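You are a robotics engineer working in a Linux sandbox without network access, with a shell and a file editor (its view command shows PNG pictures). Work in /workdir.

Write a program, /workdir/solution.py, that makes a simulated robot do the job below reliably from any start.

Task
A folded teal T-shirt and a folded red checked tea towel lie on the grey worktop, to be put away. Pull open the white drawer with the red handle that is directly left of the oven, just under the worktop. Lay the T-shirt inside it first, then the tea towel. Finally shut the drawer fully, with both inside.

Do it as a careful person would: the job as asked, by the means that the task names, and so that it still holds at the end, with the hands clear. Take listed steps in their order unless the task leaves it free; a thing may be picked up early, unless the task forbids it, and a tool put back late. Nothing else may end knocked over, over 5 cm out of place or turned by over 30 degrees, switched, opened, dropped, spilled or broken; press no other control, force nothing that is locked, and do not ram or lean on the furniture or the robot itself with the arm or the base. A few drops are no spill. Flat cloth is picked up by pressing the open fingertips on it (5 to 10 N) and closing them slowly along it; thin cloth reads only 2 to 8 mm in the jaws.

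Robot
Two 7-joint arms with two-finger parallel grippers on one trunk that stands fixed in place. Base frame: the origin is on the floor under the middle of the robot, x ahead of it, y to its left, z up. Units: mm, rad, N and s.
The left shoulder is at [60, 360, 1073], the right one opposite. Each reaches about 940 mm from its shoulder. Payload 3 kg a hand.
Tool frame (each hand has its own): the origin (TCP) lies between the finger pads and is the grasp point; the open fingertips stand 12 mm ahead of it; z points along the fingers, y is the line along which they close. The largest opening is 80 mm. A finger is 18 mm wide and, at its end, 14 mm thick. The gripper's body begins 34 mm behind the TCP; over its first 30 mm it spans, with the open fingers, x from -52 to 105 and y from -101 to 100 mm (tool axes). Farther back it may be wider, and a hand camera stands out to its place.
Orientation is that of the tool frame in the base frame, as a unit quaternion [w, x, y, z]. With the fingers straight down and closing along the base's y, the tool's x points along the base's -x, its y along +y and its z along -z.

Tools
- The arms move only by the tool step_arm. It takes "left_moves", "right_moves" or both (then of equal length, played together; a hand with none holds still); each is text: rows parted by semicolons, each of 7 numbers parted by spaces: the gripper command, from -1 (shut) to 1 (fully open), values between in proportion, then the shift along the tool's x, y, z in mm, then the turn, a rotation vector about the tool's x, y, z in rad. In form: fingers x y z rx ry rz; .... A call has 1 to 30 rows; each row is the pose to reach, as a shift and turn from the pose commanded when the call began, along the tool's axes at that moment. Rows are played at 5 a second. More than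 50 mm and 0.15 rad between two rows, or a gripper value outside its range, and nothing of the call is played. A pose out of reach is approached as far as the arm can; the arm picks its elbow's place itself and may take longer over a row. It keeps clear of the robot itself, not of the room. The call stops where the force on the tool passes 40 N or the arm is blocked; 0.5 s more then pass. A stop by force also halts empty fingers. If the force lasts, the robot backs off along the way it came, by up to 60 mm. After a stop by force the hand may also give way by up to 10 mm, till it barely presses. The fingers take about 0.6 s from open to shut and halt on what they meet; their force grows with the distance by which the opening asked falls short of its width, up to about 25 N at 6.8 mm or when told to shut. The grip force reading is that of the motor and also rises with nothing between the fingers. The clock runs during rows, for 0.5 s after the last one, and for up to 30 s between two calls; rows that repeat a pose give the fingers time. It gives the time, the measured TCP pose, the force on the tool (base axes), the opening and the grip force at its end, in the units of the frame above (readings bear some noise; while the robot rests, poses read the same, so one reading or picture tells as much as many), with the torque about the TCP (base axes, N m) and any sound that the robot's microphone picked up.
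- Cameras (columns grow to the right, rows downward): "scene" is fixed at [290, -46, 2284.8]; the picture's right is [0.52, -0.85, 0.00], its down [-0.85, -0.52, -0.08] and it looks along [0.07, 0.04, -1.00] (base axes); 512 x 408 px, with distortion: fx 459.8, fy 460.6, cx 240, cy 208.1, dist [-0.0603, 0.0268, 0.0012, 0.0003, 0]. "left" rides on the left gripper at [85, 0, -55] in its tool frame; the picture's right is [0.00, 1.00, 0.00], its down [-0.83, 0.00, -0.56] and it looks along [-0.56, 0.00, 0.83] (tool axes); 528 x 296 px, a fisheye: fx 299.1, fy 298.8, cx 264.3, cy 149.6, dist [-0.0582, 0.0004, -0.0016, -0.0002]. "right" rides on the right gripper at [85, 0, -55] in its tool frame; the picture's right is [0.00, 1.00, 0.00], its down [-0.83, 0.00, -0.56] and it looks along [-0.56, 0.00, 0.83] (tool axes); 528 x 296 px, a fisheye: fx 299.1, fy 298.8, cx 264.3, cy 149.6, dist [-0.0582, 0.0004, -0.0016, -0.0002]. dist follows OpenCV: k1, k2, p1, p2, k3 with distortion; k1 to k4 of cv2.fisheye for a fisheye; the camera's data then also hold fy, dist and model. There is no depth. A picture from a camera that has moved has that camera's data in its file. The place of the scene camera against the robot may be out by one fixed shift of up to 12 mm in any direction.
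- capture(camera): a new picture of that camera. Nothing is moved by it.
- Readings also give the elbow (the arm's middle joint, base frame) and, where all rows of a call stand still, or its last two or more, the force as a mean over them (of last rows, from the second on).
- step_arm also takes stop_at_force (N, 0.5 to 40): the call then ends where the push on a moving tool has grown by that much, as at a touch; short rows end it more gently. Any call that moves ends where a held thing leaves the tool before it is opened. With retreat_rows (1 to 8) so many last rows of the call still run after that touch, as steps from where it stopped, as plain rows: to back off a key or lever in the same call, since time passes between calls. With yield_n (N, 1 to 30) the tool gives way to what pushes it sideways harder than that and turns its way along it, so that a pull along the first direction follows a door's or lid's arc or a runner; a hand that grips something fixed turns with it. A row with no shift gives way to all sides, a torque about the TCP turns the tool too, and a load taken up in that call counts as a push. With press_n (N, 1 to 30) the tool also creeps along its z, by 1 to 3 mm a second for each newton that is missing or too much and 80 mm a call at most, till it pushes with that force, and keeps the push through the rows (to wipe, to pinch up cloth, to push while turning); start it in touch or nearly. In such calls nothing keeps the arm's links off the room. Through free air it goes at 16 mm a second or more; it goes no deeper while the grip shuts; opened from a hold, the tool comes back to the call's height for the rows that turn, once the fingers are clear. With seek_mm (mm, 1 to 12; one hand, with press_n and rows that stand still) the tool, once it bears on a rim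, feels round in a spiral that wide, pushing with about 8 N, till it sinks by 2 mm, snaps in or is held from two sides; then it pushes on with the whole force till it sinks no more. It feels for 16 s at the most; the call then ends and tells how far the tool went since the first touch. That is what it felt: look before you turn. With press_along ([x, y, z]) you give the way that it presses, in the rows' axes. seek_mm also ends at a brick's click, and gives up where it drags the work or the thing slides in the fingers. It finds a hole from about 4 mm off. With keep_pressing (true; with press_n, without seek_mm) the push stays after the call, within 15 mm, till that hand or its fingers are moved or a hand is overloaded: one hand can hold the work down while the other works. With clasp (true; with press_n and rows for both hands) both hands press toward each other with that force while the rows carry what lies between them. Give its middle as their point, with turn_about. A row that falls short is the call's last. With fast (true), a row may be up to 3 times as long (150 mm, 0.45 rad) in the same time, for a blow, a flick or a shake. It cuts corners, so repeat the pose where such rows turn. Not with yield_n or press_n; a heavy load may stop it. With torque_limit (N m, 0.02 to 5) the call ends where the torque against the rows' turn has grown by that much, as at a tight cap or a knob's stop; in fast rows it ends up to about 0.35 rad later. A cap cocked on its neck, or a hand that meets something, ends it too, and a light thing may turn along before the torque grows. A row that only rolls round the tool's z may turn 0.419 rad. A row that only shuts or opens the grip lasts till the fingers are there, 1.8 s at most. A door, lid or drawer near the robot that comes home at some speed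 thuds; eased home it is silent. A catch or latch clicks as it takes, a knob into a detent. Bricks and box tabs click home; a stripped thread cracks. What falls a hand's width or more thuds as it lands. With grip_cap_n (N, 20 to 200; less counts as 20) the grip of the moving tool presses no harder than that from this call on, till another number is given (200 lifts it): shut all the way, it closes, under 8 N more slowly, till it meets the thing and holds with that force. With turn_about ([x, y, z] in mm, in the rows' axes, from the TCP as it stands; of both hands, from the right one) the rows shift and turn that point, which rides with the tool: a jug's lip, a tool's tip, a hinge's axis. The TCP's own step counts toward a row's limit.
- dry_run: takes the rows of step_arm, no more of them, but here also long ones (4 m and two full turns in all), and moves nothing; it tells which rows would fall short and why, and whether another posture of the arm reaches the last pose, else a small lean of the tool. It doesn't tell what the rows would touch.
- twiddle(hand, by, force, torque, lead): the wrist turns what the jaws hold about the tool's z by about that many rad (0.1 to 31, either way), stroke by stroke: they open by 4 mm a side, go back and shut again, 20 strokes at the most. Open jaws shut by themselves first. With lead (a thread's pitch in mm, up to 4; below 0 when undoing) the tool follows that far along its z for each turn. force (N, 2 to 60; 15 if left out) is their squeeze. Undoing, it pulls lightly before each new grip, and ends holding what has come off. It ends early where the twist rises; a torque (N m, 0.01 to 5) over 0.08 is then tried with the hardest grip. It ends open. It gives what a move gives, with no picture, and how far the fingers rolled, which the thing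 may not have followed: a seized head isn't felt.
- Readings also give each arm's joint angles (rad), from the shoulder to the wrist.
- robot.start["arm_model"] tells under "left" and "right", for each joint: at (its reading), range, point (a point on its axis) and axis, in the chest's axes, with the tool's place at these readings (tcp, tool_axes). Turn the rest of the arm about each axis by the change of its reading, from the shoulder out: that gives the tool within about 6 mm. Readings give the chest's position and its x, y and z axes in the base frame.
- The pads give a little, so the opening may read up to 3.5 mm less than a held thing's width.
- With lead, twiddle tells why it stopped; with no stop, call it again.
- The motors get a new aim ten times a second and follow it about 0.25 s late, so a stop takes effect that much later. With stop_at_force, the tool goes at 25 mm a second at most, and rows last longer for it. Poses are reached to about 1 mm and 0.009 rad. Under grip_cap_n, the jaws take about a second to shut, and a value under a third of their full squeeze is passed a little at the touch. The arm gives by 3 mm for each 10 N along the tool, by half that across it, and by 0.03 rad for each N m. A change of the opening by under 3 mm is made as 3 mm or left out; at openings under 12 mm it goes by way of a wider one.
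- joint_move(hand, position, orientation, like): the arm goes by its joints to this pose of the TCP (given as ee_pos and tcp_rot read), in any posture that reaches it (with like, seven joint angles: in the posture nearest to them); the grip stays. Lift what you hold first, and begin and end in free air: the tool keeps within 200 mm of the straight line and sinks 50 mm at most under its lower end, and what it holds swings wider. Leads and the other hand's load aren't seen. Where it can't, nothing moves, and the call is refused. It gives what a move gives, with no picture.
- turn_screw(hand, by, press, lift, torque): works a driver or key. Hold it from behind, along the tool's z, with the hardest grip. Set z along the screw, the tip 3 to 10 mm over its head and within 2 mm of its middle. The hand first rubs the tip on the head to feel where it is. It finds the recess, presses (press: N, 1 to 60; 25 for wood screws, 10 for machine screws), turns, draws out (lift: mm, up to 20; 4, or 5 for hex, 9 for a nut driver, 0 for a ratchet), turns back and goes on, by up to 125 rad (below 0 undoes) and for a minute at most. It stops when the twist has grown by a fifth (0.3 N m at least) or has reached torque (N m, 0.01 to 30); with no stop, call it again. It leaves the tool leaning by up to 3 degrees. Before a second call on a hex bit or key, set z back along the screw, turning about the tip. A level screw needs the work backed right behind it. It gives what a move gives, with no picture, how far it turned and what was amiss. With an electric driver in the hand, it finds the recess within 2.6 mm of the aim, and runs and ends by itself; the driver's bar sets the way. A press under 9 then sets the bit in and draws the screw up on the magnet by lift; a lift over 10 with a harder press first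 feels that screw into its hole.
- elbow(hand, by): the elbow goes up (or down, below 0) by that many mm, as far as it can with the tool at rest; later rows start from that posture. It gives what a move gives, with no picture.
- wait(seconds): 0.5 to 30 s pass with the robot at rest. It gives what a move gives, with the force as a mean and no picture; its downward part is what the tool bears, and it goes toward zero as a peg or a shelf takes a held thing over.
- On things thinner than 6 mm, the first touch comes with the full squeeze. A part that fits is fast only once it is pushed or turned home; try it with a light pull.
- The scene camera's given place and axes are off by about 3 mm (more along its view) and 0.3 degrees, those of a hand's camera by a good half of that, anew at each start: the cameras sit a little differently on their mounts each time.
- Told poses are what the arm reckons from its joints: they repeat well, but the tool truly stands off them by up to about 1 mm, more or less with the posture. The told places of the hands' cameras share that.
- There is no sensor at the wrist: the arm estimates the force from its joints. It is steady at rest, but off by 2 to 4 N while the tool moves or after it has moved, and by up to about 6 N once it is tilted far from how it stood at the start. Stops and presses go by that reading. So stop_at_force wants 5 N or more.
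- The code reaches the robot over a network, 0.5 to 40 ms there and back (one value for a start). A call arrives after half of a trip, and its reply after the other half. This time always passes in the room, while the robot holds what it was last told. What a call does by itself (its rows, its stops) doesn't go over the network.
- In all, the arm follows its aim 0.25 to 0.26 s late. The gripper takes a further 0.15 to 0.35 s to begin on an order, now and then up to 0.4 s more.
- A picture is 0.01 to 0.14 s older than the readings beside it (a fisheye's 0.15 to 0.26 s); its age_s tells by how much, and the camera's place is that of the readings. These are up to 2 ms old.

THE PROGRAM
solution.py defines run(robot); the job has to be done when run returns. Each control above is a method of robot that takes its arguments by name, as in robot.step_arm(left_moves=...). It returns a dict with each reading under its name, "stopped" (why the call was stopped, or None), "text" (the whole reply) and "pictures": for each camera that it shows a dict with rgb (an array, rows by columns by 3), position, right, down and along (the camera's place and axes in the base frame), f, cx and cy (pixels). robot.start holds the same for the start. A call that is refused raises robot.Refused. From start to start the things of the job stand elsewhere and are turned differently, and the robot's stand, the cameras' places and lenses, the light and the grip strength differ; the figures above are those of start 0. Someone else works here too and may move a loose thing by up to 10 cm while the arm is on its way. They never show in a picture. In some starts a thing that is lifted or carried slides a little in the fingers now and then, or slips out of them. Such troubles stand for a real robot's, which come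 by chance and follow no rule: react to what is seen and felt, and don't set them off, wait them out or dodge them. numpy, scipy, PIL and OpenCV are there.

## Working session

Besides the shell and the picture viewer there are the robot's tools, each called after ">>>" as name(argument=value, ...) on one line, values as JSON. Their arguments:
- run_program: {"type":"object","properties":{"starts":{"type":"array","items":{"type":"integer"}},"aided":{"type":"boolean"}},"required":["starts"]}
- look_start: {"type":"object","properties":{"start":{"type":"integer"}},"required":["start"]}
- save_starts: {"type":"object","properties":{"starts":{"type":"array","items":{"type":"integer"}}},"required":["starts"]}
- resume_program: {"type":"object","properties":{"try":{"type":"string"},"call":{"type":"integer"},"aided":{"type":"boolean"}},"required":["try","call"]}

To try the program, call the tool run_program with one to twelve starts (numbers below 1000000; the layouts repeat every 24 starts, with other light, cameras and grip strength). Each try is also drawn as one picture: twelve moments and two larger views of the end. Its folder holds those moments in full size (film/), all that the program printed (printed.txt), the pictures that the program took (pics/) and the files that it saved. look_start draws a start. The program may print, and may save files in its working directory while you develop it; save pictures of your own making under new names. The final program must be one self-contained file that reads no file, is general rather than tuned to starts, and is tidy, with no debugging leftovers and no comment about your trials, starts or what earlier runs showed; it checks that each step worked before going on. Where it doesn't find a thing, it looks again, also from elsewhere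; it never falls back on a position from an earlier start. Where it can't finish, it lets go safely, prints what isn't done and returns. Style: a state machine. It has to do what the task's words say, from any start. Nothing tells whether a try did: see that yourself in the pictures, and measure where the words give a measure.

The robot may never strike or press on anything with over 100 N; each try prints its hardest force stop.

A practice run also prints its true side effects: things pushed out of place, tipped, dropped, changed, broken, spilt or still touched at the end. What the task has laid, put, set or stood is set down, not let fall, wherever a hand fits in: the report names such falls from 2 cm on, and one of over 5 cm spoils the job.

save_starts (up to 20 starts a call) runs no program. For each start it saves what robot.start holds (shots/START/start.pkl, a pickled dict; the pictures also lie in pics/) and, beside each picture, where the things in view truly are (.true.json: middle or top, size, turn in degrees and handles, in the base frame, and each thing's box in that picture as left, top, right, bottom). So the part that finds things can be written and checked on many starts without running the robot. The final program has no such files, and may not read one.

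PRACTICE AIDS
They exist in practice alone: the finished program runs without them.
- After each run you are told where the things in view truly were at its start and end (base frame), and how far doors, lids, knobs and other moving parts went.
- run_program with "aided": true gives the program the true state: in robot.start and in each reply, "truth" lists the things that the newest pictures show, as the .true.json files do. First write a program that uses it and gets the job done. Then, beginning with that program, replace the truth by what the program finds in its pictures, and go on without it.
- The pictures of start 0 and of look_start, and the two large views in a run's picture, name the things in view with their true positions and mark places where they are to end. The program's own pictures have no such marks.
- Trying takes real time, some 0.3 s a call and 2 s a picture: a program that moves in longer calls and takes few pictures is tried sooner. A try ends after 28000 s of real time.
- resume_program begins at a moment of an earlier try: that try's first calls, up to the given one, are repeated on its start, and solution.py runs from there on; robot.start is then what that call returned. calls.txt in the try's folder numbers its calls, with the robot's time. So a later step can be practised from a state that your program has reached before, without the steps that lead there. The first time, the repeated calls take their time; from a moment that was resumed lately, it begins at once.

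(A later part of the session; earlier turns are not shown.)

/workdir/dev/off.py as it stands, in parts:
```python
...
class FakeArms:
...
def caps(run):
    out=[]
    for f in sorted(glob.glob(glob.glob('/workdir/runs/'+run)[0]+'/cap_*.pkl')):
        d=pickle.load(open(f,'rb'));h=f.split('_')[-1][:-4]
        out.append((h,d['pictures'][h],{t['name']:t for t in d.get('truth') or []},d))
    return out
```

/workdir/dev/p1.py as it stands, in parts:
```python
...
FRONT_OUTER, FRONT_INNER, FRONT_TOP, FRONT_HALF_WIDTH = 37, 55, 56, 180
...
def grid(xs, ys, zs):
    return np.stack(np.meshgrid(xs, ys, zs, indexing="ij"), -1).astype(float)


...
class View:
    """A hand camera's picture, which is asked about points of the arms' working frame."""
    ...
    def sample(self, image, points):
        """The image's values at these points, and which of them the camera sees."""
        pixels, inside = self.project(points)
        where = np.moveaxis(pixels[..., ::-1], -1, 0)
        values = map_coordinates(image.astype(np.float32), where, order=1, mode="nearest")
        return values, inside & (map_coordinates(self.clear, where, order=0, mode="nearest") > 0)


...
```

```bash
cd /workdir; cat dev/p3.py
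```

```text
# ---------------------------------------------------------------------------- the job

class State(Enum):
    """Each state is run by the method of Job that has its name, which returns the next state."""
    SURVEY = auto()
    FEEL_HANDLE = auto()
    TAKE_HANDLE = auto()
    PULL = auto()
    FIND = auto()
    PINCH = auto()
    GATHER = auto()
    LIFT = auto()
    CARRY = auto()
    LAY = auto()
    INSPECT = auto()
    TUCK = auto()
    PUSH = auto()
    VERIFY = auto()
    GIVE_UP = auto()
    DONE = auto()


MOST_VISITS = 10      # of one state, for one cloth
FREE_HEIGHT = 1060    # base frame: over the worktop and what lies on it
REACH_ACROSS = 170    # base frame: how far a looking hand goes past the robot's middle
SURVEY_SHIFTS = [(0, 0, 0), (0, -110, 20), (0, 110, 20), (-50, 0, 90), (60, -220, 60), (60, 220, 60)]
SEARCH_LINES = [0, 240, -240, 480]
LEANS = [(18, 20), (24, 0)]  # of the pinching hands, each with the reach that it has to leave spare


class Job:
    def __init__(self, robot):
        self.arms = Arms(robot)
        self.visits = Counter()
        self.to_lay = [SHIRT, TOWEL]
        self.trouble = None

        self.survey_poses = self.survey_views = self.surveyed_handle = None
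        self.puller = None         # the hand that works the drawer
        self.puller_joints = None  # its posture over the open drawer's handle
        self.at_handle = False
        self.was_gripped = False   # the frame is exact from the first grip on
        self.out = 0.0             # how far the drawer is out
        self.jammed = False

        self.cloth = self.outline = self.stray = None
        self.holders = []          # the hands that hold the cloth
        self.lean = 0.0            # how they lean
        self.spread = 0.0          # half the way between them
        self.hang = 0.0            # how far the cloth hangs down from them

    def run(self):
        state = State.SURVEY
        while state is not State.DONE:
            self.visits[state] += 1
            if self.visits[state] > MOST_VISITS:
                state = self.fail(f"the step {state.name} did not work")
            try:
                state = getattr(self, state.name.lower())()
            except self.arms.robot.Refused as refusal:
                state = State.DONE if state is State.GIVE_UP else self.fail(f"a call was refused ({refusal})")

    def fail(self, trouble):
        self.trouble = trouble
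        return State.GIVE_UP

    def from_base(self, place, turn=None):
        return Pose(self.arms.to_frame(place), None if turn is None else self.arms.axes.T @ turn, OPEN)

    def rise(self, hands=HANDS):
        return self.arms.rise(FREE_HEIGHT - self.arms.origin[2], hands)

    def park(self, hand):
        self.rise([hand])
        return self.arms.travel({hand: self.from_base(vec(430, SIDE[hand] * 420, 1100))})

    # ------------------------------------------------------------------------ the drawer

    @property
    def front(self):
        """The x of the drawer front's inner face."""
        return FRONT_INNER - self.out

    @property
    def farthest_out(self):
        return min(TRAVEL, (self.arms.origin[0] - HANDLE_STOP_X) / self.arms.axes[0, 0])

    def on_handle(self, out, back=0.0):
        """The grip on the handle: nearly level under the worktop, steeper near the robot."""
        turn = edgewise(self.puller, pitch=np.interp(out, (110, 220), (80, 45)))
        return Pose(vec(-out, 0, 0) + (BITE - back) * turn[:, 2], turn)

    def held_handle(self):
        return self.arms.place(self.puller) - BITE * self.arms.turn(self.puller)[:, 2]

    def has_handle(self):
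        return abs(self.arms.width(self.puller) - 2 * BOW_RADIUS) < 4

    def way_to_handle(self):
        """A pose over the handle, and one before it from which the fingers go straight on."""
        near = self.on_handle(self.out, back=np.clip(self.farthest_out - self.out, 45, 112))
        over = vec(max(near.place[0], -self.farthest_out), 0, 170)
        return Pose(over, edgewise(self.puller, pitch=45), AJAR), near._replace(grip=AJAR)

    def come_to_handle(self):
        """Bring the hand before the handle; its view from there, or None."""
        arms, hand = self.arms, self.puller
        over, near = self.way_to_handle()
        self.park(OTHER[hand])
        self.rise([hand])
        if self.puller_joints and self.out > self.farthest_out - 40:
            arms.swing(hand, over, self.puller_joints)
        if not arms.travel({hand: over}):
            return None
        self.at_handle = True
        if arms.move({hand: [near]}):
            return arms.look([hand])[0]
        self.leave_handle()
        return None

    def leave_handle(self):
        over, near = self.way_to_handle()
        self.arms.set_grip([self.puller], AJAR)
        self.arms.move({self.puller: [near]}, pace=20)
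        self.arms.move({self.puller: [over]})
        self.at_handle = False

    def look_at_fronts(self):
        self.rise()
        self.arms.travel({hand: self.from_base(*pose) for hand, pose in self.survey_poses.items()})
        return self.arms.look()

    def survey(self):
        """Find the shut drawer's handle and the worktop's edge, from a new place each time."""
        arms = self.arms
        if self.visits[State.SURVEY] > len(SURVEY_SHIFTS):
            return self.fail("the drawer's handle was not found")
        shift = vec(*SURVEY_SHIFTS[self.visits[State.SURVEY] - 1])
        self.survey_poses = {"left": (vec(370, 160, 1100) + shift, facing(14)),
                             "right": (vec(360, -160, 980) + shift, facing(26))}
        self.survey_views = self.look_at_fronts()
        handle = find_handle(self.survey_views)
        yaw = None if handle is None else find_worktop_yaw(self.survey_views, handle)
        if yaw is None:
            return State.SURVEY
        arms.origin, arms.axes = arms.to_base(handle), arms.axes @ about("z", yaw)
        self.surveyed_handle = arms.origin
        self.puller = "left" if arms.origin[1] < 0 else "right"
        return State.FEEL_HANDLE

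    def feel_handle(self):
        """Look at the handle from near, and touch it with the shut fingers to know its depth."""
        arms, hand = self.arms, self.puller
        view = self.come_to_handle()
        if view is None:
            return State.SURVEY
        handle = refine_handle(self.survey_views + [view], np.zeros(3))
        if handle is not None:
            arms.origin = arms.to_base(handle)
            touching = BITE + FINGERTIP[2] + BOW_RADIUS
            if arms.move({hand: [self.on_handle(0, touching + 14)._replace(grip=SHUT)]}, pace=20, rest=2):
                arms.move({hand: [self.on_handle(0, touching - 14)]}, pace=2, stop_at_force=7)
                depth = arms.place(hand)[0] - self.on_handle(0, touching).place[0]
                if arms.reading["stopped"] and abs(depth) < 11:
                    arms.origin = arms.to_base(vec(depth, 0, 0))
                    arms.move({hand: [self.on_handle(0, touching + 12)]}, pace=10)
                    arms.set_grip([hand], AJAR)
                    return State.TAKE_HANDLE
        self.leave_handle()
        return State.SURVEY

    def take_handle(self):
        arms, hand = self.arms, self.puller
        if not self.at_handle:
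            view = self.come_to_handle()
            if view is None:
                return State.TAKE_HANDLE
            out = find_on_runner(view)
            if out is not None and abs(out - self.out) > 7:
                self.out = out
        arrived = arms.move({hand: [self.on_handle(self.out)]}, pace=12)
        if arrived:
            arms.move({hand: [Pose(grip=SHUT)]}, rest=3, yield_n=7)
        if not (arrived and self.has_handle()):
            self.leave_handle()
            return State.TAKE_HANDLE if self.was_gripped else State.SURVEY
        if not self.was_gripped:
            arms.origin = arms.to_base(self.held_handle() * vec(0, 0, 1))
            self.was_gripped = True
        return State.PULL if self.to_lay else State.PUSH

    def slide(self, goal, pace=20, **options):
        """Move the gripped drawer along its runners, giving way across them; True if it got there."""
        arms, hand = self.arms, self.puller
        stops = [out for out in (110, 220) if min(self.out, goal) + 5 < out < max(self.out, goal) - 5]
        for stop in sorted(stops, reverse=bool(goal < self.out)) + [goal]:
            aside = 0.0 if abs(arms.force(hand)[1]) < 5 else 0.15 * arms.force(hand)[1]
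            pose = self.on_handle(stop)
            place = pose.place + vec(0, self.held_handle()[1] + aside, 0)
            arrived = arms.move({hand: [Pose(place, pose.turn)]}, pace, **options)
            self.out = -self.held_handle()[0]
            if not (arrived and self.has_handle()):
                return False
        return True

    def pull(self):
        if self.slide(min(self.out + 20, self.farthest_out), pace=5):
            self.slide(self.farthest_out)
        held = self.has_handle()
        if held and self.out < self.farthest_out - 40:
            return State.PULL
        self.leave_handle()
        if not held:
            return State.TAKE_HANDLE
        self.puller_joints = self.arms.joints(self.puller)
        return State.INSPECT if self.jammed else State.FIND

    def push(self):
        """Slide the drawer in and ease it home; if something is in its way, open it again."""
        if self.out < 25 or self.slide(20):
            for force in (12, 24):
                self.slide(-12, pace=3, stop_at_force=force)
                if self.out < 2:
                    break
        if not self.has_handle():
            self.leave_handle()
            return State.TAKE_HANDLE
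        if self.out > 3.5:
            self.jammed, self.to_lay = True, [self.cloth]
            return State.PULL
        self.out = 0.0
        self.leave_handle()
        return State.VERIFY

    def verify(self):
        """From where the survey was made, the handle has to show where it did then."""
        handle = find_handle(self.look_at_fronts())
        if handle is not None:
            self.out = self.arms.to_frame(self.surveyed_handle)[0] - handle[0]
            if self.out > 6:
                return State.TAKE_HANDLE
        print("The T-shirt and the tea towel are in the drawer, and it is shut.")
        return State.DONE

    # ------------------------------------------------------------------------ taking a cloth up

    def look_at_worktop(self, y):
        """Look down at this line across the worktop from both sides, as far as the arms reach."""
        self.rise()
        poses = {}
        for hand, side in SIDE.items():
            aside = max(side * y + 160, -REACH_ACROSS - side * self.arms.origin[1])
            poses[hand] = Pose(vec(EDGE + 25, side * aside, WORKTOP + 215), edgewise(hand, pitch=20), OPEN)
        self.arms.travel(poses)
        return self.arms.look()

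    def find(self):
        """Search the worktop for the next cloth, and end with both cameras over it."""
        self.cloth = self.to_lay[0]
        last_seen = self.outline or find_on_worktop(self.survey_views[:1], self.cloth)
        for y in ([last_seen.middle[1]] if last_seen else []) + SEARCH_LINES:
            for _ in range(3):
                self.outline = find_on_worktop(self.look_at_worktop(y), self.cloth)
                if self.outline is None or abs(self.outline.middle[1] - y) < 30:
                    break
                y = self.outline.middle[1]
            if self.outline:
                self.hang = max(self.hang, self.outline.length)
                return State.PINCH if self.outline.is_flat and self.visits[State.PINCH] < 3 else State.GATHER
        return State.INSPECT if self.visits[State.LIFT] and self.visits[State.FIND] < 4 else self.fail(
            f"the {self.cloth.name} was not found")

    def pinch(self):
        """Pinch the flat cloth's near edge with both hands."""
        arms, cloth = self.arms, self.cloth
        grips = self.outline.corner_grips(cloth.inset)

        def over_grip(hand, lean, height):
            """So high over the pinch; higher up, the hand is drawn back a little to spare its reach."""
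            drawn = max(0, height - 30) / 50
            turn = edgewise(hand, lean, cloth.pitch + 12 * drawn, self.outline.yaw)
            drop = tip_drop(edgewise(hand, lean, cloth.pitch))
            return Pose(grips[hand] + vec(-10 * drawn, 0, drop + height), turn, OPEN)

        def in_reach(hand, lean, spare):
            pose = over_grip(hand, lean, 20)
            farther = pose.place + spare * vec(0.75, -0.65 * SIDE[hand], 0)
            return arms.can_reach(hand, [over_grip(hand, lean, 80), Pose(farther, pose.turn)])

        lean = next((lean for lean, spare in LEANS if all(in_reach(hand, lean, spare) for hand in HANDS)), None)
        if lean is None:
            return State.GATHER
        if not (arms.move({hand: [over_grip(hand, lean, 80)] for hand in HANDS})
                and self.outline.is_still_there(arms.look(), cloth)
                and arms.move({hand: [over_grip(hand, lean, 30), over_grip(hand, lean, 7)] for hand in HANDS}, 16)):
            return State.FIND
        arms.pinch(HANDS)
        if min(map(arms.width, HANDS)) < cloth.firm:
            arms.set_grip(HANDS, OPEN)
            return State.FIND
        self.holders, self.lean = list(HANDS), lean
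        self.spread = np.linalg.norm(arms.place("left") - arms.place("right")) / 2 - 4
        return State.LIFT

    def pinch_alone(self, hand, point, turn):
        """Pinch what lies on a surface at this point with one hand; True if it holds cloth."""
        arms = self.arms
        touching = point + vec(0, 0, tip_drop(turn))
        self.park(OTHER[hand])
        if not arms.travel({hand: Pose(np.r_[point[:2], WORKTOP + 150], turn, OPEN)}):
            return False
        arms.move({hand: [Pose(touching + vec(0, 0, 80))]})
        arms.move({hand: [Pose(touching + vec(0, 0, 7))]}, pace=5, stop_at_force=8)
        arms.pinch([hand])
        if arms.width(hand) < EMPTY:
            arms.set_grip([hand], OPEN)
            return False
        self.holders, self.lean, self.spread = [hand], 0, 0
        return True

    def gather(self):
        """Pinch a cloth with one hand, where it lies rumpled or out of one hand's reach."""
        arms = self.arms
        hand = "left" if arms.to_base(self.outline.middle)[1] > 0 else "right"
        for point in self.outline.single_grips():
            if arms.can_reach(hand, [Pose(point + vec(20, 0, 150), facing(8)), Pose(point + vec(20, 0, 12))]):
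                return State.LIFT if self.pinch_alone(hand, point, facing(8)) else State.FIND
        return self.fail(f"the {self.cloth.name} lies out of reach")

    # ------------------------------------------------------------------------ laying it down

    def middle(self):
        return np.mean([self.arms.place(hand) for hand in self.holders], axis=0)

    def lead(self, stations, pace):
        """Lead the holding hands through stations (x, y, z, lean, pitch); True if all went well.

        A hand that has lost the cloth makes room, and the other one goes on alone.
        """
        arms = self.arms
        arrived = arms.move({hand: [Pose(vec(x, y + SIDE[hand] * self.spread, z), edgewise(hand, lean, pitch))
                                    for x, y, z, lean, pitch in stations] for hand in self.holders}, pace)
        emptied = [hand for hand in self.holders if arms.width(hand) < EMPTY]
        for hand in emptied:
            self.holders.remove(hand)
            self.park(hand)
        if emptied and self.holders:
            self.spread, self.hang = 0, self.hang + 50
        return arrived and not emptied

    def lift(self):
        x, y, z = self.middle()
        stations = [(x, y, WORKTOP + 160, self.lean, 28),
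                    (min(x, EDGE + 120), y - np.clip(y, -60, 60), WORKTOP + self.hang + 40, 20, 52)]
        if self.lead([s for s in stations if s[2] > z] or stations[-1:], pace=35):
            return State.CARRY
        return State.LIFT if self.holders else State.FIND

    def carry(self):
        """Take the hanging cloth over the worktop to the drawer's middle line, then over the drawer."""
        top = WORKTOP + self.hang + 40
        stations = [(EDGE + 60, 0, top, 18, 45), (EDGE - 45, 0, top, 15, 35)]
        if self.lead(stations[1:] if self.middle()[0] < EDGE + 20 else stations, pace=30):
            return State.LAY
        return State.CARRY if self.holders else State.INSPECT

    def lay(self):
        """Set the cloth's far end down at the back, and lower the rest toward the front."""
        touch, z = self.cloth.bed + self.hang, self.middle()[2]
        stations = [(EDGE - 45, 0, WORKTOP + self.hang - 45, 14, 28), (EDGE - 12, 0, touch, 12, 20),
                    (EDGE - 35, 0, touch - 70, 10, 10), (self.front + 50, 0, RIM + 5, 4, -10)]
        if not self.lead([s for s in stations if s[2] < z] or stations[-1:], pace=25):
            if self.holders and self.middle()[2] > RIM + 30:
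                return State.LAY
        self.let_go()
        return State.INSPECT

    def let_go(self):
        """Open the holding hands and draw them up out of the cloth."""
        arms, hands = self.arms, self.holders
        if hands:
            arms.set_grip(hands, 0.3)
            self.holders = []
            arms.move({hand: [Pose(arms.place(hand) + vec(10, 0, 110))] for hand in hands})

    def inspect(self):
        """The cloth has to show inside the drawer, none on the worktop, and nothing on the rim."""
        arms = self.arms
        self.rise()
        arms.travel({hand: Pose(vec(EDGE - 95, SIDE[hand] * 190, WORKTOP + 190), edgewise(hand, pitch=-5), OPEN)
                     for hand in HANDS})
        views = arms.look()
        self.outline = find_on_worktop(views, self.cloth)
        on_rim = [find_on_rim(views, cloth, self.front) for cloth in (TOWEL, SHIRT)]
        self.stray = next((points for points in on_rim if points is not None), None)
        if self.outline:
            return State.FIND
        if self.stray is not None or self.jammed:
            return State.TUCK
        if area_in_drawer(views, self.cloth, self.front) < 80 ** 2:
            return State.FIND
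        self.to_lay.remove(self.cloth)
        self.hang = 0.0
        self.visits = Counter({State.PUSH: self.visits[State.PUSH]})
        return State.FIND if self.to_lay else State.TAKE_HANDLE

    def tuck(self):
        """Draw cloth that lies on the rim, or heaped behind the front, toward the middle."""
        arms = self.arms
        x, y = (self.front, 0) if self.stray is None else self.stray.mean(0)[:2]
        self.jammed = False
        hand = "right" if y > 0 else "left"
        nearest, farthest = self.front + HAND_HALF_LENGTH, EDGE - HAND_HALF_LENGTH
        point = vec(np.clip(x, nearest, farthest), np.clip(y, -85, 85), FLOOR)
        if self.pinch_alone(hand, point, edgewise(hand)):
            goal = vec(farthest if x < self.front + 20 else point[0], -0.3 * point[1], RIM)
            arms.move({hand: [Pose(np.r_[point[:2], RIM + 60]), Pose(goal + vec(0, 0, 190))]}, pace=25)
            arms.move({hand: [Pose(goal - vec(0, 0, 15))]}, pace=25)
            self.let_go()
        return State.INSPECT

    # ------------------------------------------------------------------------ giving up

    def give_up(self):
        """Say what is left to do, set down what is held and draw the hands clear."""
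        arms = self.arms
        left = [f"the {cloth.name} is not laid in the drawer" for cloth in self.to_lay]
        left += ["the drawer is not shut"] if self.out > 3.5 else []
        print(f"Not done, because {self.trouble}: {'; '.join(left)}.")
        if self.at_handle:
            self.leave_handle()
        if self.holders:
            x, y, _ = self.middle()
            over_drawer = x < EDGE and abs(y) < INNER_HALF_WIDTH
            spot = (self.front + HAND_HALF_LENGTH, 0, RIM + 10) if over_drawer else (max(x, EDGE + 80), y, WORKTOP + 50)
            self.lead([(*spot, 12, 8)], pace=20)
            self.let_go()
        self.rise()
        return State.DONE


def run(robot):
    Job(robot).run()
```

```bash
cd /workdir; ls runs/011_start2 runs/011_start2/film; cat runs/011_start2/printed.txt | tail -20; cat dev/lg.sh; cat dev/sheet.py; cat dev/harness.py; cat dev/e8.py
```

```text
runs/011_start2:
calls.txt
cap_003_left.pkl
cap_004_right.pkl
cap_009_left.pkl
cap_025_left.pkl
cap_026_right.pkl
cap_030_left.pkl
cap_031_right.pkl
cap_042_left.pkl
cap_043_right.pkl
cap_045_left.pkl
cap_046_right.pkl
cap_048_left.pkl
cap_049_right.pkl
cap_053_left.pkl
cap_054_right.pkl
cap_065_left.pkl
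cap_066_right.pkl
cap_071_left.pkl
cap_083_left.pkl
cap_084_right.pkl
film
film.png
log.txt
pics
printed.txt
solution.py

runs/011_start2/film:
00_0s.png
01_13s.png
02_25s.png
03_32s.png
04_44s.png
05_60s.png
06_72s.png
07_88s.png
08_106s.png
09_112s.png
10_126s.png
11_137s.png
origin err [-0.3 -2.9  0.1]
The T-shirt and the tea towel are in the drawer, and it is shut.
survey feel_handle take_handle pull find pinch lift carry lay inspect find pinch lift carry lay inspect take_handle push verify t=136.4
#!/bin/bash
# lg.sh run from to
f=$(ls -d /workdir/runs/$1)/log.txt
grep -v "^     T " $f | sed -e "s/step_arm //; s/_moves'://g; s/[{}']//g; s/real=[0-9]* //; s/t=None//" | awk -v a="$2" -v b="$3" '/^#/{n=substr($1,2)+0} n>=a && n<=b' | grep -v "capture" | cut -c1-${4:-260}
import sys,glob,cv2,numpy as np,os
d=sorted(glob.glob('/workdir/runs/*'))[-1] if len(sys.argv)<2 or sys.argv[1]=='-' else glob.glob('/workdir/runs/'+sys.argv[1]+'*')[0]
fs=[f for f in sorted(glob.glob(d+'/pics/*.png')) if not os.path.basename(f).startswith('000')]
if len(sys.argv)>2: fs=[fs[i] for i in eval(sys.argv[2])] if sys.argv[2][0]=='[' else eval('fs['+sys.argv[2]+']')
n=int(sys.argv[3]) if len(sys.argv)>3 else 3
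ims=[]
for f in fs:
    im=cv2.imread(f)
    if im.mean()<70: im=(255*(im/255.)**0.7).astype('u1')
    c=np.zeros((408,528,3),'u1');c[:im.shape[0],:im.shape[1]]=im[:408,:528];cv2.putText(c,os.path.basename(f)[:-4],(5,20),0,0.6,(0,255,255),2);ims.append((c,im.shape[0]))
while len(ims)%n: ims.append((ims[0][0]*0,0))
cv2.imwrite('/workdir/dev/t.png',np.vstack([np.hstack([c[:max(h for _,h in ims[i:i+n])] for c,_ in ims[i:i+n]]) for i in range(0,len(ims),n)]));print(d,len(fs))


# ======== development harness (not part of the final program)
import json as _json, time as _time, pickle as _pickle
class _Spy:
    def __init__(s, robot):
        s._r = robot; s.start = robot.start; s.Refused = robot.Refused; s._n = 0; s._log = open("log.txt", "w"); s.truth = {}
        for t in robot.start.get("truth", []) or []: s.truth[t["name"]] = t
    def note(s, *a):
        print(*a, file=s._log, flush=True)
    def __getattr__(s, name):
        f = getattr(s._r, name)
        def call(**k):
            t0 = _time.time()
            try: rep = f(**k)
            except s.Refused as e:
                s.note("REFUSED", name, e); raise
            s._n += 1
            for t in rep.get("truth", []) or []: s.truth[t["name"]] = t
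            if name == "capture":
                d = {a: b for a, b in rep.items() if a not in ("text",)}
                _pickle.dump(d, open("cap_%03d_%s.pkl" % (s._n, k["camera"]), "wb"))
            head = (rep["text"].split("time_s")[0].strip().replace("\n", " | ")[:200] + (" STOP " + str(rep["stopped"])[8:90] if rep.get("stopped") else "") + "".join(" ~" + l[:120] for l in rep["text"].split("\n") if name not in ("capture", "dry_run") and l.strip() and "joints allow" not in l and not l.startswith("stopped") and not l.startswith(("left_", "right_", "time_s", "chest", "truth"))))
            opts = {a: (len(b.split(";")) if a.endswith("_moves") else b) for a, b in k.items() if a not in ("like", "orientation", "position")}
            s.note("#%d %s %s t=%s real=%.0f %s" % (s._n, name, opts, rep.get("time_s"), _time.time() - t0, head))
            if name not in ("capture", "dry_run"):
                for h in HANDS:
                    if h + "_moves" in k or k.get("hand") == h or name == "wait":
                        s.note("     %s p=%s F=%s w=%s g=%s q=%s" % (h[0], np.round(rep[h + "_ee_pos"]).astype(int), np.round(rep[h + "_force"]).astype(int), rep[h + "_width"], rep[h + "_gripper_force"], np.round(rep[h + "_joint angles"], 2)))
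            elif name == "capture":
                I = lambda a: str(np.array(a).round().astype(int).tolist()).replace(" ", "")
                for t in rep.get("truth", []) or []:
                    if t["name"] in ("t-shirt", "tea towel"): s.note("     T", t["name"], I(t["centre"]), I(t["corners"]), "top", t["top_z"], "open", t["lies_open"], "own", I(t["own_corners"]))
            return rep
        return call
def _wrap(robot, name, f):
    def g():
        robot.note("==== %s" % name); robot._states.append(name)
        return f()
    return g
def _trace(j, robot):
    robot._states = []
    for st in State:
        if st is not State.DONE: setattr(j, st.name.lower(), _wrap(robot, st.name.lower(), getattr(j, st.name.lower())))
    r = j.run
    def run2():
        r(); print(" ".join(robot._states), "t=%s" % j.arms.reading.get("time_s"))
    j.run = run2
def run(robot):
    robot = _Spy(robot); j = Job(robot)
    _trace(j, robot)
    j.run()
```

View /workdir/runs/011_start2/film.png

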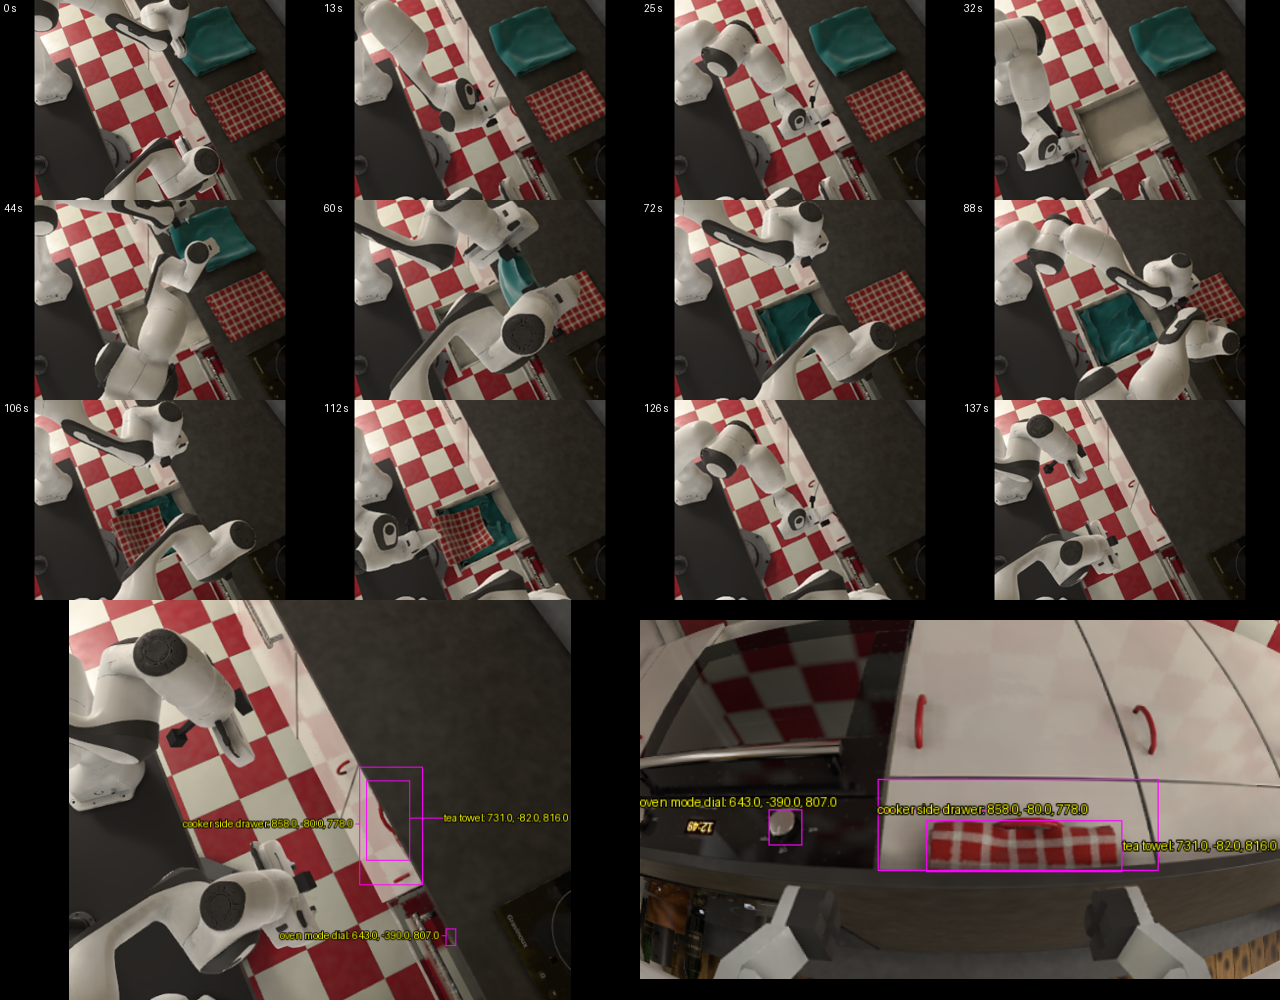

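```bash
cd /workdir/dev; cat off.py; python3 sheet.py 011_start2 "[-5,-4,-3,-2,-1,7]" 2; ./lg.sh 011_start2 55 90 220
```

```text
import glob,pickle,numpy as np,cv2,re,sys,importlib
class FakeArms:
    def __init__(s,pic,origin=np.zeros(3),width=80):
        s.origin=np.array(origin,float);s.axes=np.eye(3);s.w=width
        y=np.array(pic['right']);d=np.array(pic['down']);a=np.array(pic['along'])
        x=-0.83*d-0.56*a;x/=np.linalg.norm(x);z=np.cross(x,y);s.R=np.c_[x,y,z]
        s.p=np.array(pic['position'])-s.R@np.array([85,0,-55.])
    def to_frame(s,p): return np.array(p,float)-s.origin
    def width(s,h): return s.w
    def place(s,h): return s.p-s.origin
    def turn(s,h): return s.R
def caps(run):
    out=[]
    for f in sorted(glob.glob(glob.glob('/workdir/runs/'+run)[0]+'/cap_*.pkl')):
        d=pickle.load(open(f,'rb'));h=f.split('_')[-1][:-4]
        out.append((h,d['pictures'][h],{t['name']:t for t in d.get('truth') or []},d))
    return out
/workdir/runs/011_start2 6
#55 left 6, right 6 t=81.2 
     l p=[ 714 -109  914] F=[ 0 -2  0] w=79.8 g=0.0 q=[ 0.51  0.9   0.11  1.18  0.2   0.87 -1.12]
     r p=[ 714 -252  913] F=[-1  1  0] w=79.8 g=0.0 q=[ 0.08  0.5   0.04  1.82  0.43  0.78 -1.77]
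#56 left 7, right 7, press_n: 8, press_along: [0.3125, 0.0026, 0.9485] t=83.1 
     l p=[ 714 -109  906] F=[-1 -2  8] w=79.8 g=0.1 q=[ 0.51  0.91  0.12  1.17  0.2   0.86 -1.13]
     r p=[ 715 -252  906] F=[-1  2  7] w=79.8 g=0.0 q=[ 0.08  0.51  0.04  1.82  0.43  0.78 -1.77]
#57 left 6, right 6, press_n: 8, press_along: [0.3125, 0.0026, 0.9485] t=88.2 
     l p=[ 714 -110  907] F=[-1 -3  8] w=8.5 g=14.2 q=[ 0.51  0.91  0.11  1.18  0.19  0.85 -1.12]
     r p=[ 715 -252  907] F=[-1  2  8] w=12.9 g=18.3 q=[ 0.07  0.51  0.04  1.83  0.43  0.76 -1.78]
==== lift
#58 left 12, right 12 t=91.2 
     l p=[ 718  -53 1256] F=[ 1 -1  0] w=7.4 g=12.0 q=[ 0.67  0.29 -0.13  1.61 -0.23  0.32 -1.  ]
     r p=[ 719 -187 1257] F=[ 2  0 -4] w=10.3 g=17.3 q=[ 0.1  -0.01  0.17  1.98  0.5   0.28 -1.88]
==== carry
#59 left 6, right 6 t=93.1 
     l p=[ 574  -16 1262] F=[0 0 0] w=7.4 g=12.5 q=[ 0.7  -0.1  -0.05  1.94 -0.22  0.66 -0.87]
     r p=[ 572 -149 1262] F=[ 0 -1 -2] w=10.3 g=17.2 q=[ 0.12 -0.37  0.24  2.21  0.21  0.64 -1.41]
==== lay
INJECT (red, off) (-90, 0, 100)
#60 left 25, right 25 t=98.6 
     l p=[239 -17 911] F=[ 0 -3 -1] w=6.7 g=10.8 q=[ 0.94 -0.09  0.15  2.64  0.34  0.63 -0.76]
     r p=[ 240 -150  910] F=[-1  1  1] w=9.9 g=16.2 q=[ 0.46 -0.55  0.41  3.02  0.56  0.79 -1.18]
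#61 left 1, right 1 t=101.3 
     l p=[239 -17 911] F=[ 0 -2 -1] w=52.2 g=0.0 q=[ 0.94 -0.09  0.15  2.64  0.34  0.63 -0.76]
     r p=[ 239 -150  911] F=[-1  1  2] w=51.8 g=0.2 q=[ 0.47 -0.55  0.41  3.02  0.56  0.79 -1.18]
#62 left 3, right 3 t=102.4 
     l p=[ 250  -16 1020] F=[ 0 -1 -2] w=52.2 g=0.1 q=[ 0.96 -0.3   0.08  2.53  0.26  0.96 -0.69]
     r p=[ 250 -151 1021] F=[-1  1  0] w=51.8 g=0.2 q=[ 0.42 -0.8   0.31  2.86  0.41  1.2  -1.11]
==== inspect
#63 left 2, right 2 t=103.4 
     l p=[ 250  -16 1060] F=[ 0 -2  0] w=52.2 g=0.1 q=[ 0.95 -0.35  0.08  2.47  0.25  1.07 -0.67]
     r p=[ 250 -150 1060] F=[-2  0  0] w=51.8 g=0.0 q=[ 0.4  -0.85  0.3   2.78  0.39  1.32 -1.1 ]
#64 left 7, right 7 t=106.0 
     l p=[ 522  107 1080] F=[ 1 -2  0] w=80.0 g=0.0 q=[ 0.68 -0.03 -0.19  2.06  0.04  1.19 -1.1 ]
     r p=[ 523 -272 1080] F=[-1  0  0] w=79.8 g=0.1 q=[ 0.13 -0.18  0.05  2.24  0.03  1.18 -1.4 ]
==== take_handle
#67 right 4 t=108.3 
     r p=[ 432 -420 1100] F=[-1  0  0] w=79.8 g=0.0 q=[-0.03 -0.5  -0.11  2.47 -0.07  1.25 -1.67]
#68 joint_move hand: left t=112.0 
     l p=[225 -83 979] F=[0 0 1] w=80.0 g=0.1 q=[ 0.4  -0.14  1.01  2.5  -0.96  0.84  0.56]
#69 left 1 t=113.2 
     l p=[226 -82 979] F=[0 1 0] w=43.9 g=0.0 q=[ 0.4  -0.15  1.    2.51 -0.95  0.82  0.55]
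#70 left 4 t=114.5 
     l p=[196 -83 839] F=[-1 -1  1] w=43.9 g=0.1 q=[ 0.56  0.45  0.92  2.44 -1.48  1.13  1.05]
#72 left 4 t=115.9 
     l p=[225 -83 809] F=[-5 -1  3] w=43.7 g=0.0 q=[ 0.58  0.54  0.83  2.4  -1.6   1.13  1.07]
#73 left 4, yield_n: 7 t=117.9 
     l p=[229 -83 812] F=[ 2 -1  5] w=10.8 g=19.8 q=[ 0.57  0.53  0.83  2.4  -1.59  1.13  1.07]
==== push
#74 left 9 t=120.2 
     l p=[403 -84 811] F=[-1  3 17] w=10.8 g=20.7 q=[ 0.4   0.58  0.64  2.22 -1.79  0.92  0.88]
#75 left 6 t=121.9 
     l p=[516 -84 809] F=[-3  3 19] w=10.3 g=19.6 q=[ 0.59  0.79  0.42  2.05 -2.22  1.41  1.12]
#76 left 5 t=123.6 
     l p=[605 -84 809] F=[-2  4 19] w=10.3 g=20.5 q=[ 0.54  0.87  0.35  1.85 -2.31  1.27  1.05]
#77 left 11, stop_at_force: 12 t=126.0  STOP in row 9 (left hand): the force on the tool changed by as much as was asked; the c ~heard: click
     l p=[624 -84 809] F=[-4  0  3] w=10.3 g=19.8 q=[ 0.53  0.89  0.33  1.8  -2.33  1.23  1.04]
#78 left 1 t=127.5 
     l p=[624 -84 809] F=[-1 -1  1] w=44.4 g=0.1 q=[ 0.53  0.89  0.33  1.8  -2.33  1.23  1.04]
#79 left 6 t=129.2 
     l p=[515 -83 828] F=[0 0 2] w=44.4 g=0.0 q=[ 0.61  0.73  0.4   2.08 -2.19  1.38  1.11]
#80 left 6 t=131.0 
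     l p=[514 -83 979] F=[0 0 0] w=44.4 g=0.0 q=[ 0.3   0.29  0.58  2.11 -1.41  0.71  0.35]
==== verify
#81 left 3 t=132.1 
     l p=[ 514  -84 1060] F=[0 0 0] w=44.4 g=0.0 q=[ 0.26  0.14  0.62  2.1  -1.17  0.71  0.13]
#82 left 15, right 15 t=136.4 
     l p=[ 370  159 1100] F=[-1 -2  0] w=80.0 g=0.2 q=[ 0.32 -0.74  0.29  2.7   0.08  0.95  0.52]
     r p=[ 359 -162  979] F=[-1 -1 -1] w=79.8 g=0.1 q=[ 0.01 -0.76  0.9   3.    0.62  0.42  0.3 ]
```

View /workdir/dev/t.png

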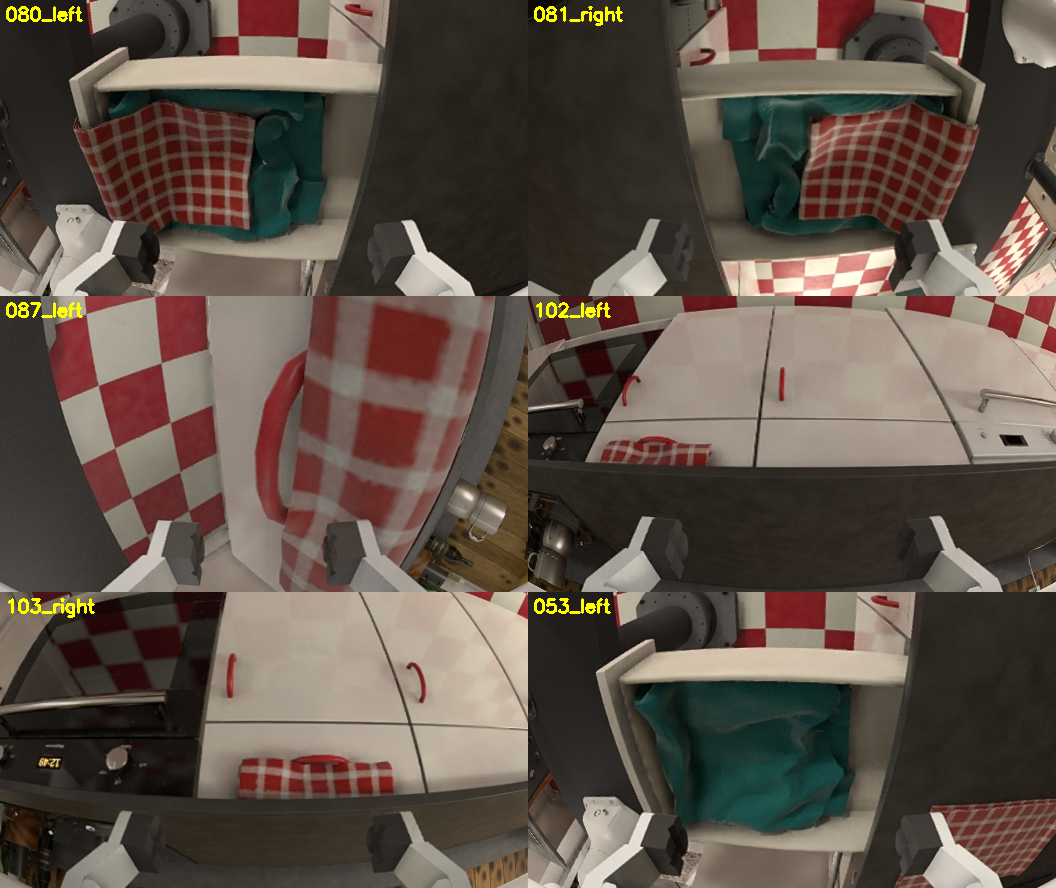

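```bash
cd /workdir/dev; cat > r1.py <<'E'
from off import *
exec(open('p1.py').read())
import os
def insp(run):
    """pairs of inspection views"""
    c=caps(run);out=[]
    for a,b in zip(c,c[1:]):
        if a[0]=='left' and b[0]=='right':
            fa=FakeArms(a[1]);
            if abs(fa.R[0,2]+np.sin(np.radians(5)))<0.03 and abs(fa.p[2]-1080)<6: out.append((a,b))
    return out
if __name__=='__main__':
    H=np.array([623,-80,809.]);front=55-397
    a,b=insp('011_start2')[1]
    vs=[View(x[1],FakeArms(x[1],H),x[0]) for x in (a,b)]
    for dx in range(-22,6,2):
        pts=grid([front+dx],np.arange(-170,171,4),[FRONT_TOP])[0,:,0]
        for v in vs:
            s,seen=v.sample(v.colours['red'],pts)
            print('%3d'%dx,''.join('.' if not k else '#' if q>.5 else '-' for q,k in zip(s,seen)),end=' ')
        print()
E
python3 r1.py
```

```text
-22 ....................................-#####---######---######--#######----------------- -22 ---------------######---#####----####----####----..................................... 
-20 ....................................-######--######---######--#######----------------- -20 ---------------######---#####----#####---#####---..................................... 
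-18 ....................................-######--######---######--#######----------------- -18 ---------------######---#####---######---######--..................................... 
-16 ....................................--#####---#####---######--#######----------------- -16 ---------------######-----#-----######--#######--..................................... 
-14 ....................................----------#####----#--##---######----------------- -14 ---------------------------------#####--######---..................................... 
-12 ....................................-------------------------------------------------- -12 -----------------------------------###--######---..................................... 
-10 ....................................-------------------------------------------------- -10 -----------------------------------------#####--...................................... 
 -8 ....................................--------------------------------------------------  -8 -------------------------------------------###--...................................... 
 -6 ....................................--------------------------------------------------  -6 ------------------------##----------------------...................................... 
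 -4 ....................................---#----------------------------------------------  -4 -------------------##---####--------------------...................................... 
 -2 ....................................--####-#---#####----#####----#--------------------  -2 ---------------######---#####---#---------------...................................... 
  0 .....................................-#######--######---#####---#####-----------------   0 ---------------######--######---###--------------..................................... 
  2 .....................................--######--#######--######--######----------------   2 ---------------######--######--#####------------...................................... 
  4 .....................................--#######-#######--######--######----------------   4 --------------#######--######--#####----####----...................................... 
```

```bash
cd /workdir/dev; cat > r2.py <<'E'
from r1 import *
def redness(pic):
    rgb = cv2.GaussianBlur(np.asarray(pic["rgb"], np.float32), (0, 0), 0.8)
    red, green, blue = np.moveaxis(np.log(rgb + 4), -1, 0)
    r,y = red - green, green - blue
    grey = (np.abs(r) < 0.25) & (np.abs(y) < 0.3)
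    return r-np.median(r[grey])
H=np.array([623,-80,809.]);front=55-397
for k in (0,1):
  a,b=insp('011_start2')[k]
  vs=[View(x[1],FakeArms(x[1],H),x[0]) for x in (a,b)]
  for dx in range(-20,4,3):
    pts=grid([front+dx],np.arange(-20,121,4),[FRONT_TOP])[0,:,0]
    v=vs[0]
    s,seen=v.sample(redness(v.picture),pts)
    print('%3d'%dx,' '.join('%3d'%(100*q) for q in s))
  print()
E
python3 r2.py; ls /workdir/runs | tr '\n' ' '; for r in /workdir/runs/0{07,08,09,10,11}*; do ls $r/cap_* 2>/dev/null | wc -l; done | tr '\n' ' '
```

```text
-20  -1  -1   0  -1  -1  -1  -1  -1  -1  -1  -1  -1  -1  -1  -2  -1  -1  -1   0  -1  -1  -1  -1  -1  -1  -1  -2  -2  -2  -1  -1  -2  -2  -2  -1  -1
-17  -1  -1   0   0  -1   0   0   0  -1  -1  -1   0  -1   0  -1  -1   0   0   0   0   0   0   0   0   0   0  -2  -1  -1  -1   0  -1  -1  -1  -1  -1
-14   0   0   0   0   0   0   0   0  -1   0  -1  -1   0  -1  -1  -1   0   0   0   0   0   0   0   0   0   0  -1  -2  -1  -1   0   0  -1  -1  -1  -1
-11   0  -1   0   0  -1   0   0   0  -1   0   0  -1   0  -1   0  -1  -1  -1  -1   0   0   0   0   0   0   0  -1  -2  -1  -1  -1  -1  -1  -1  -1  -1
 -8   0   0   0  -1  -1   0   0   0   0   0   0  -1  -1  -1   0   0  -1  -1  -1  -1  -1  -1  -1   0   0  -1  -1  -2  -1  -1  -2  -1  -1  -1  -2  -1
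 -5   0   0   0  -1  -1   0   0   0   0   0   0   0   0  -1  -1   0   0  -1  -1  -1   0  -1  -1   0   0  -1   0  -1  -1   0  -1   0   0  -1  -1   0
 -2   0   0  -1  -1  -1  -1   0   0   0   0  -1  -1  -1  -1  -1   0   0  -2  -2  -2  -2  -2  -1  -1  -2  -2  -1  -2  -1   0  -1  -1   0  -1  -1  -1
  1  -1  -1  -2  -1  -1  -2  -1  -1  -1  -1  -1  -2  -2  -1  -2  -1  -2  -3  -4  -4  -3  -3  -3  -3  -3  -3  -3  -3  -2  -2  -2  -2  -1  -1  -1  -2

-20  73  76  73  73  62  29  19  36  74  83  81  83  85  51  21  19  46  89  91  85  93  87  30  19  36  93 103  97 102  99  69  30   9   5   2   1
-17  51  57  56  56  54  27  13  26  66  80  76  70  77  55  20  15  32  68  73  59  68  76  32  15  27  77  94  84  84  89  72  35  10   1   1   0
-14  25  31  32  32  32  18   7  11  34  47  47  42  44  41  15   7  15  34  40  34  35  41  22   8  11  39  55  50  46  52  47  32  13   1   1   0
-11  16  21  22  21  20  13   4   3  14  25  26  25  25  24  10   2   6  18  23  22  22  23  15   3   3  17  27  26  25  26  25  20  16   1   0   0
 -8  14  21  22  20  19  15   5   1   7  19  21  21  20  21  12   2   3  13  19  20  20  20  17   3   1  10  20  20  20  20  19  14  17   2   0   0
 -5  19  29  30  28  25  24  13   4   6  19  25  25  25  25  21   7   4  11  23  25  25  26  23   9   2   7  22  22  22  21  20  14  17   6   1   0
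 -2  26  49  56  51  47  43  35  12  10  26  39  42  41  42  42  21  10  14  37  45  51  44  44  25   9  10  36  37  37  31  29  24  17  10   3   2
  1  25  60  93  91  87  83  77  32  17  30  67  80  78  76  77  53  22  19  47  80  91  78  83  60  22  15  52  79  76  58  54  59  24  13   1   0

003_start0 004_start0 005_start18 006_start0 006_start18 007_start1 007_start13 007_start18 007_start19 008_start0 008_start1 008_start21 008_start4 008_start5 008_start7 009_start0 009_start1 009_start10 009_start13 009_start19 009_start2 009_start3 009_start4 009_start6 010_start1 010_start13 010_start18 010_start19 011_start1 011_start13 011_start18 011_start19 011_start2 011_start6 0 0 0 0 12 12 12 12 12 12 15 14 14 5 14 17 14 14 14 31 31 31 32 34 22 18 18 20 26 
```

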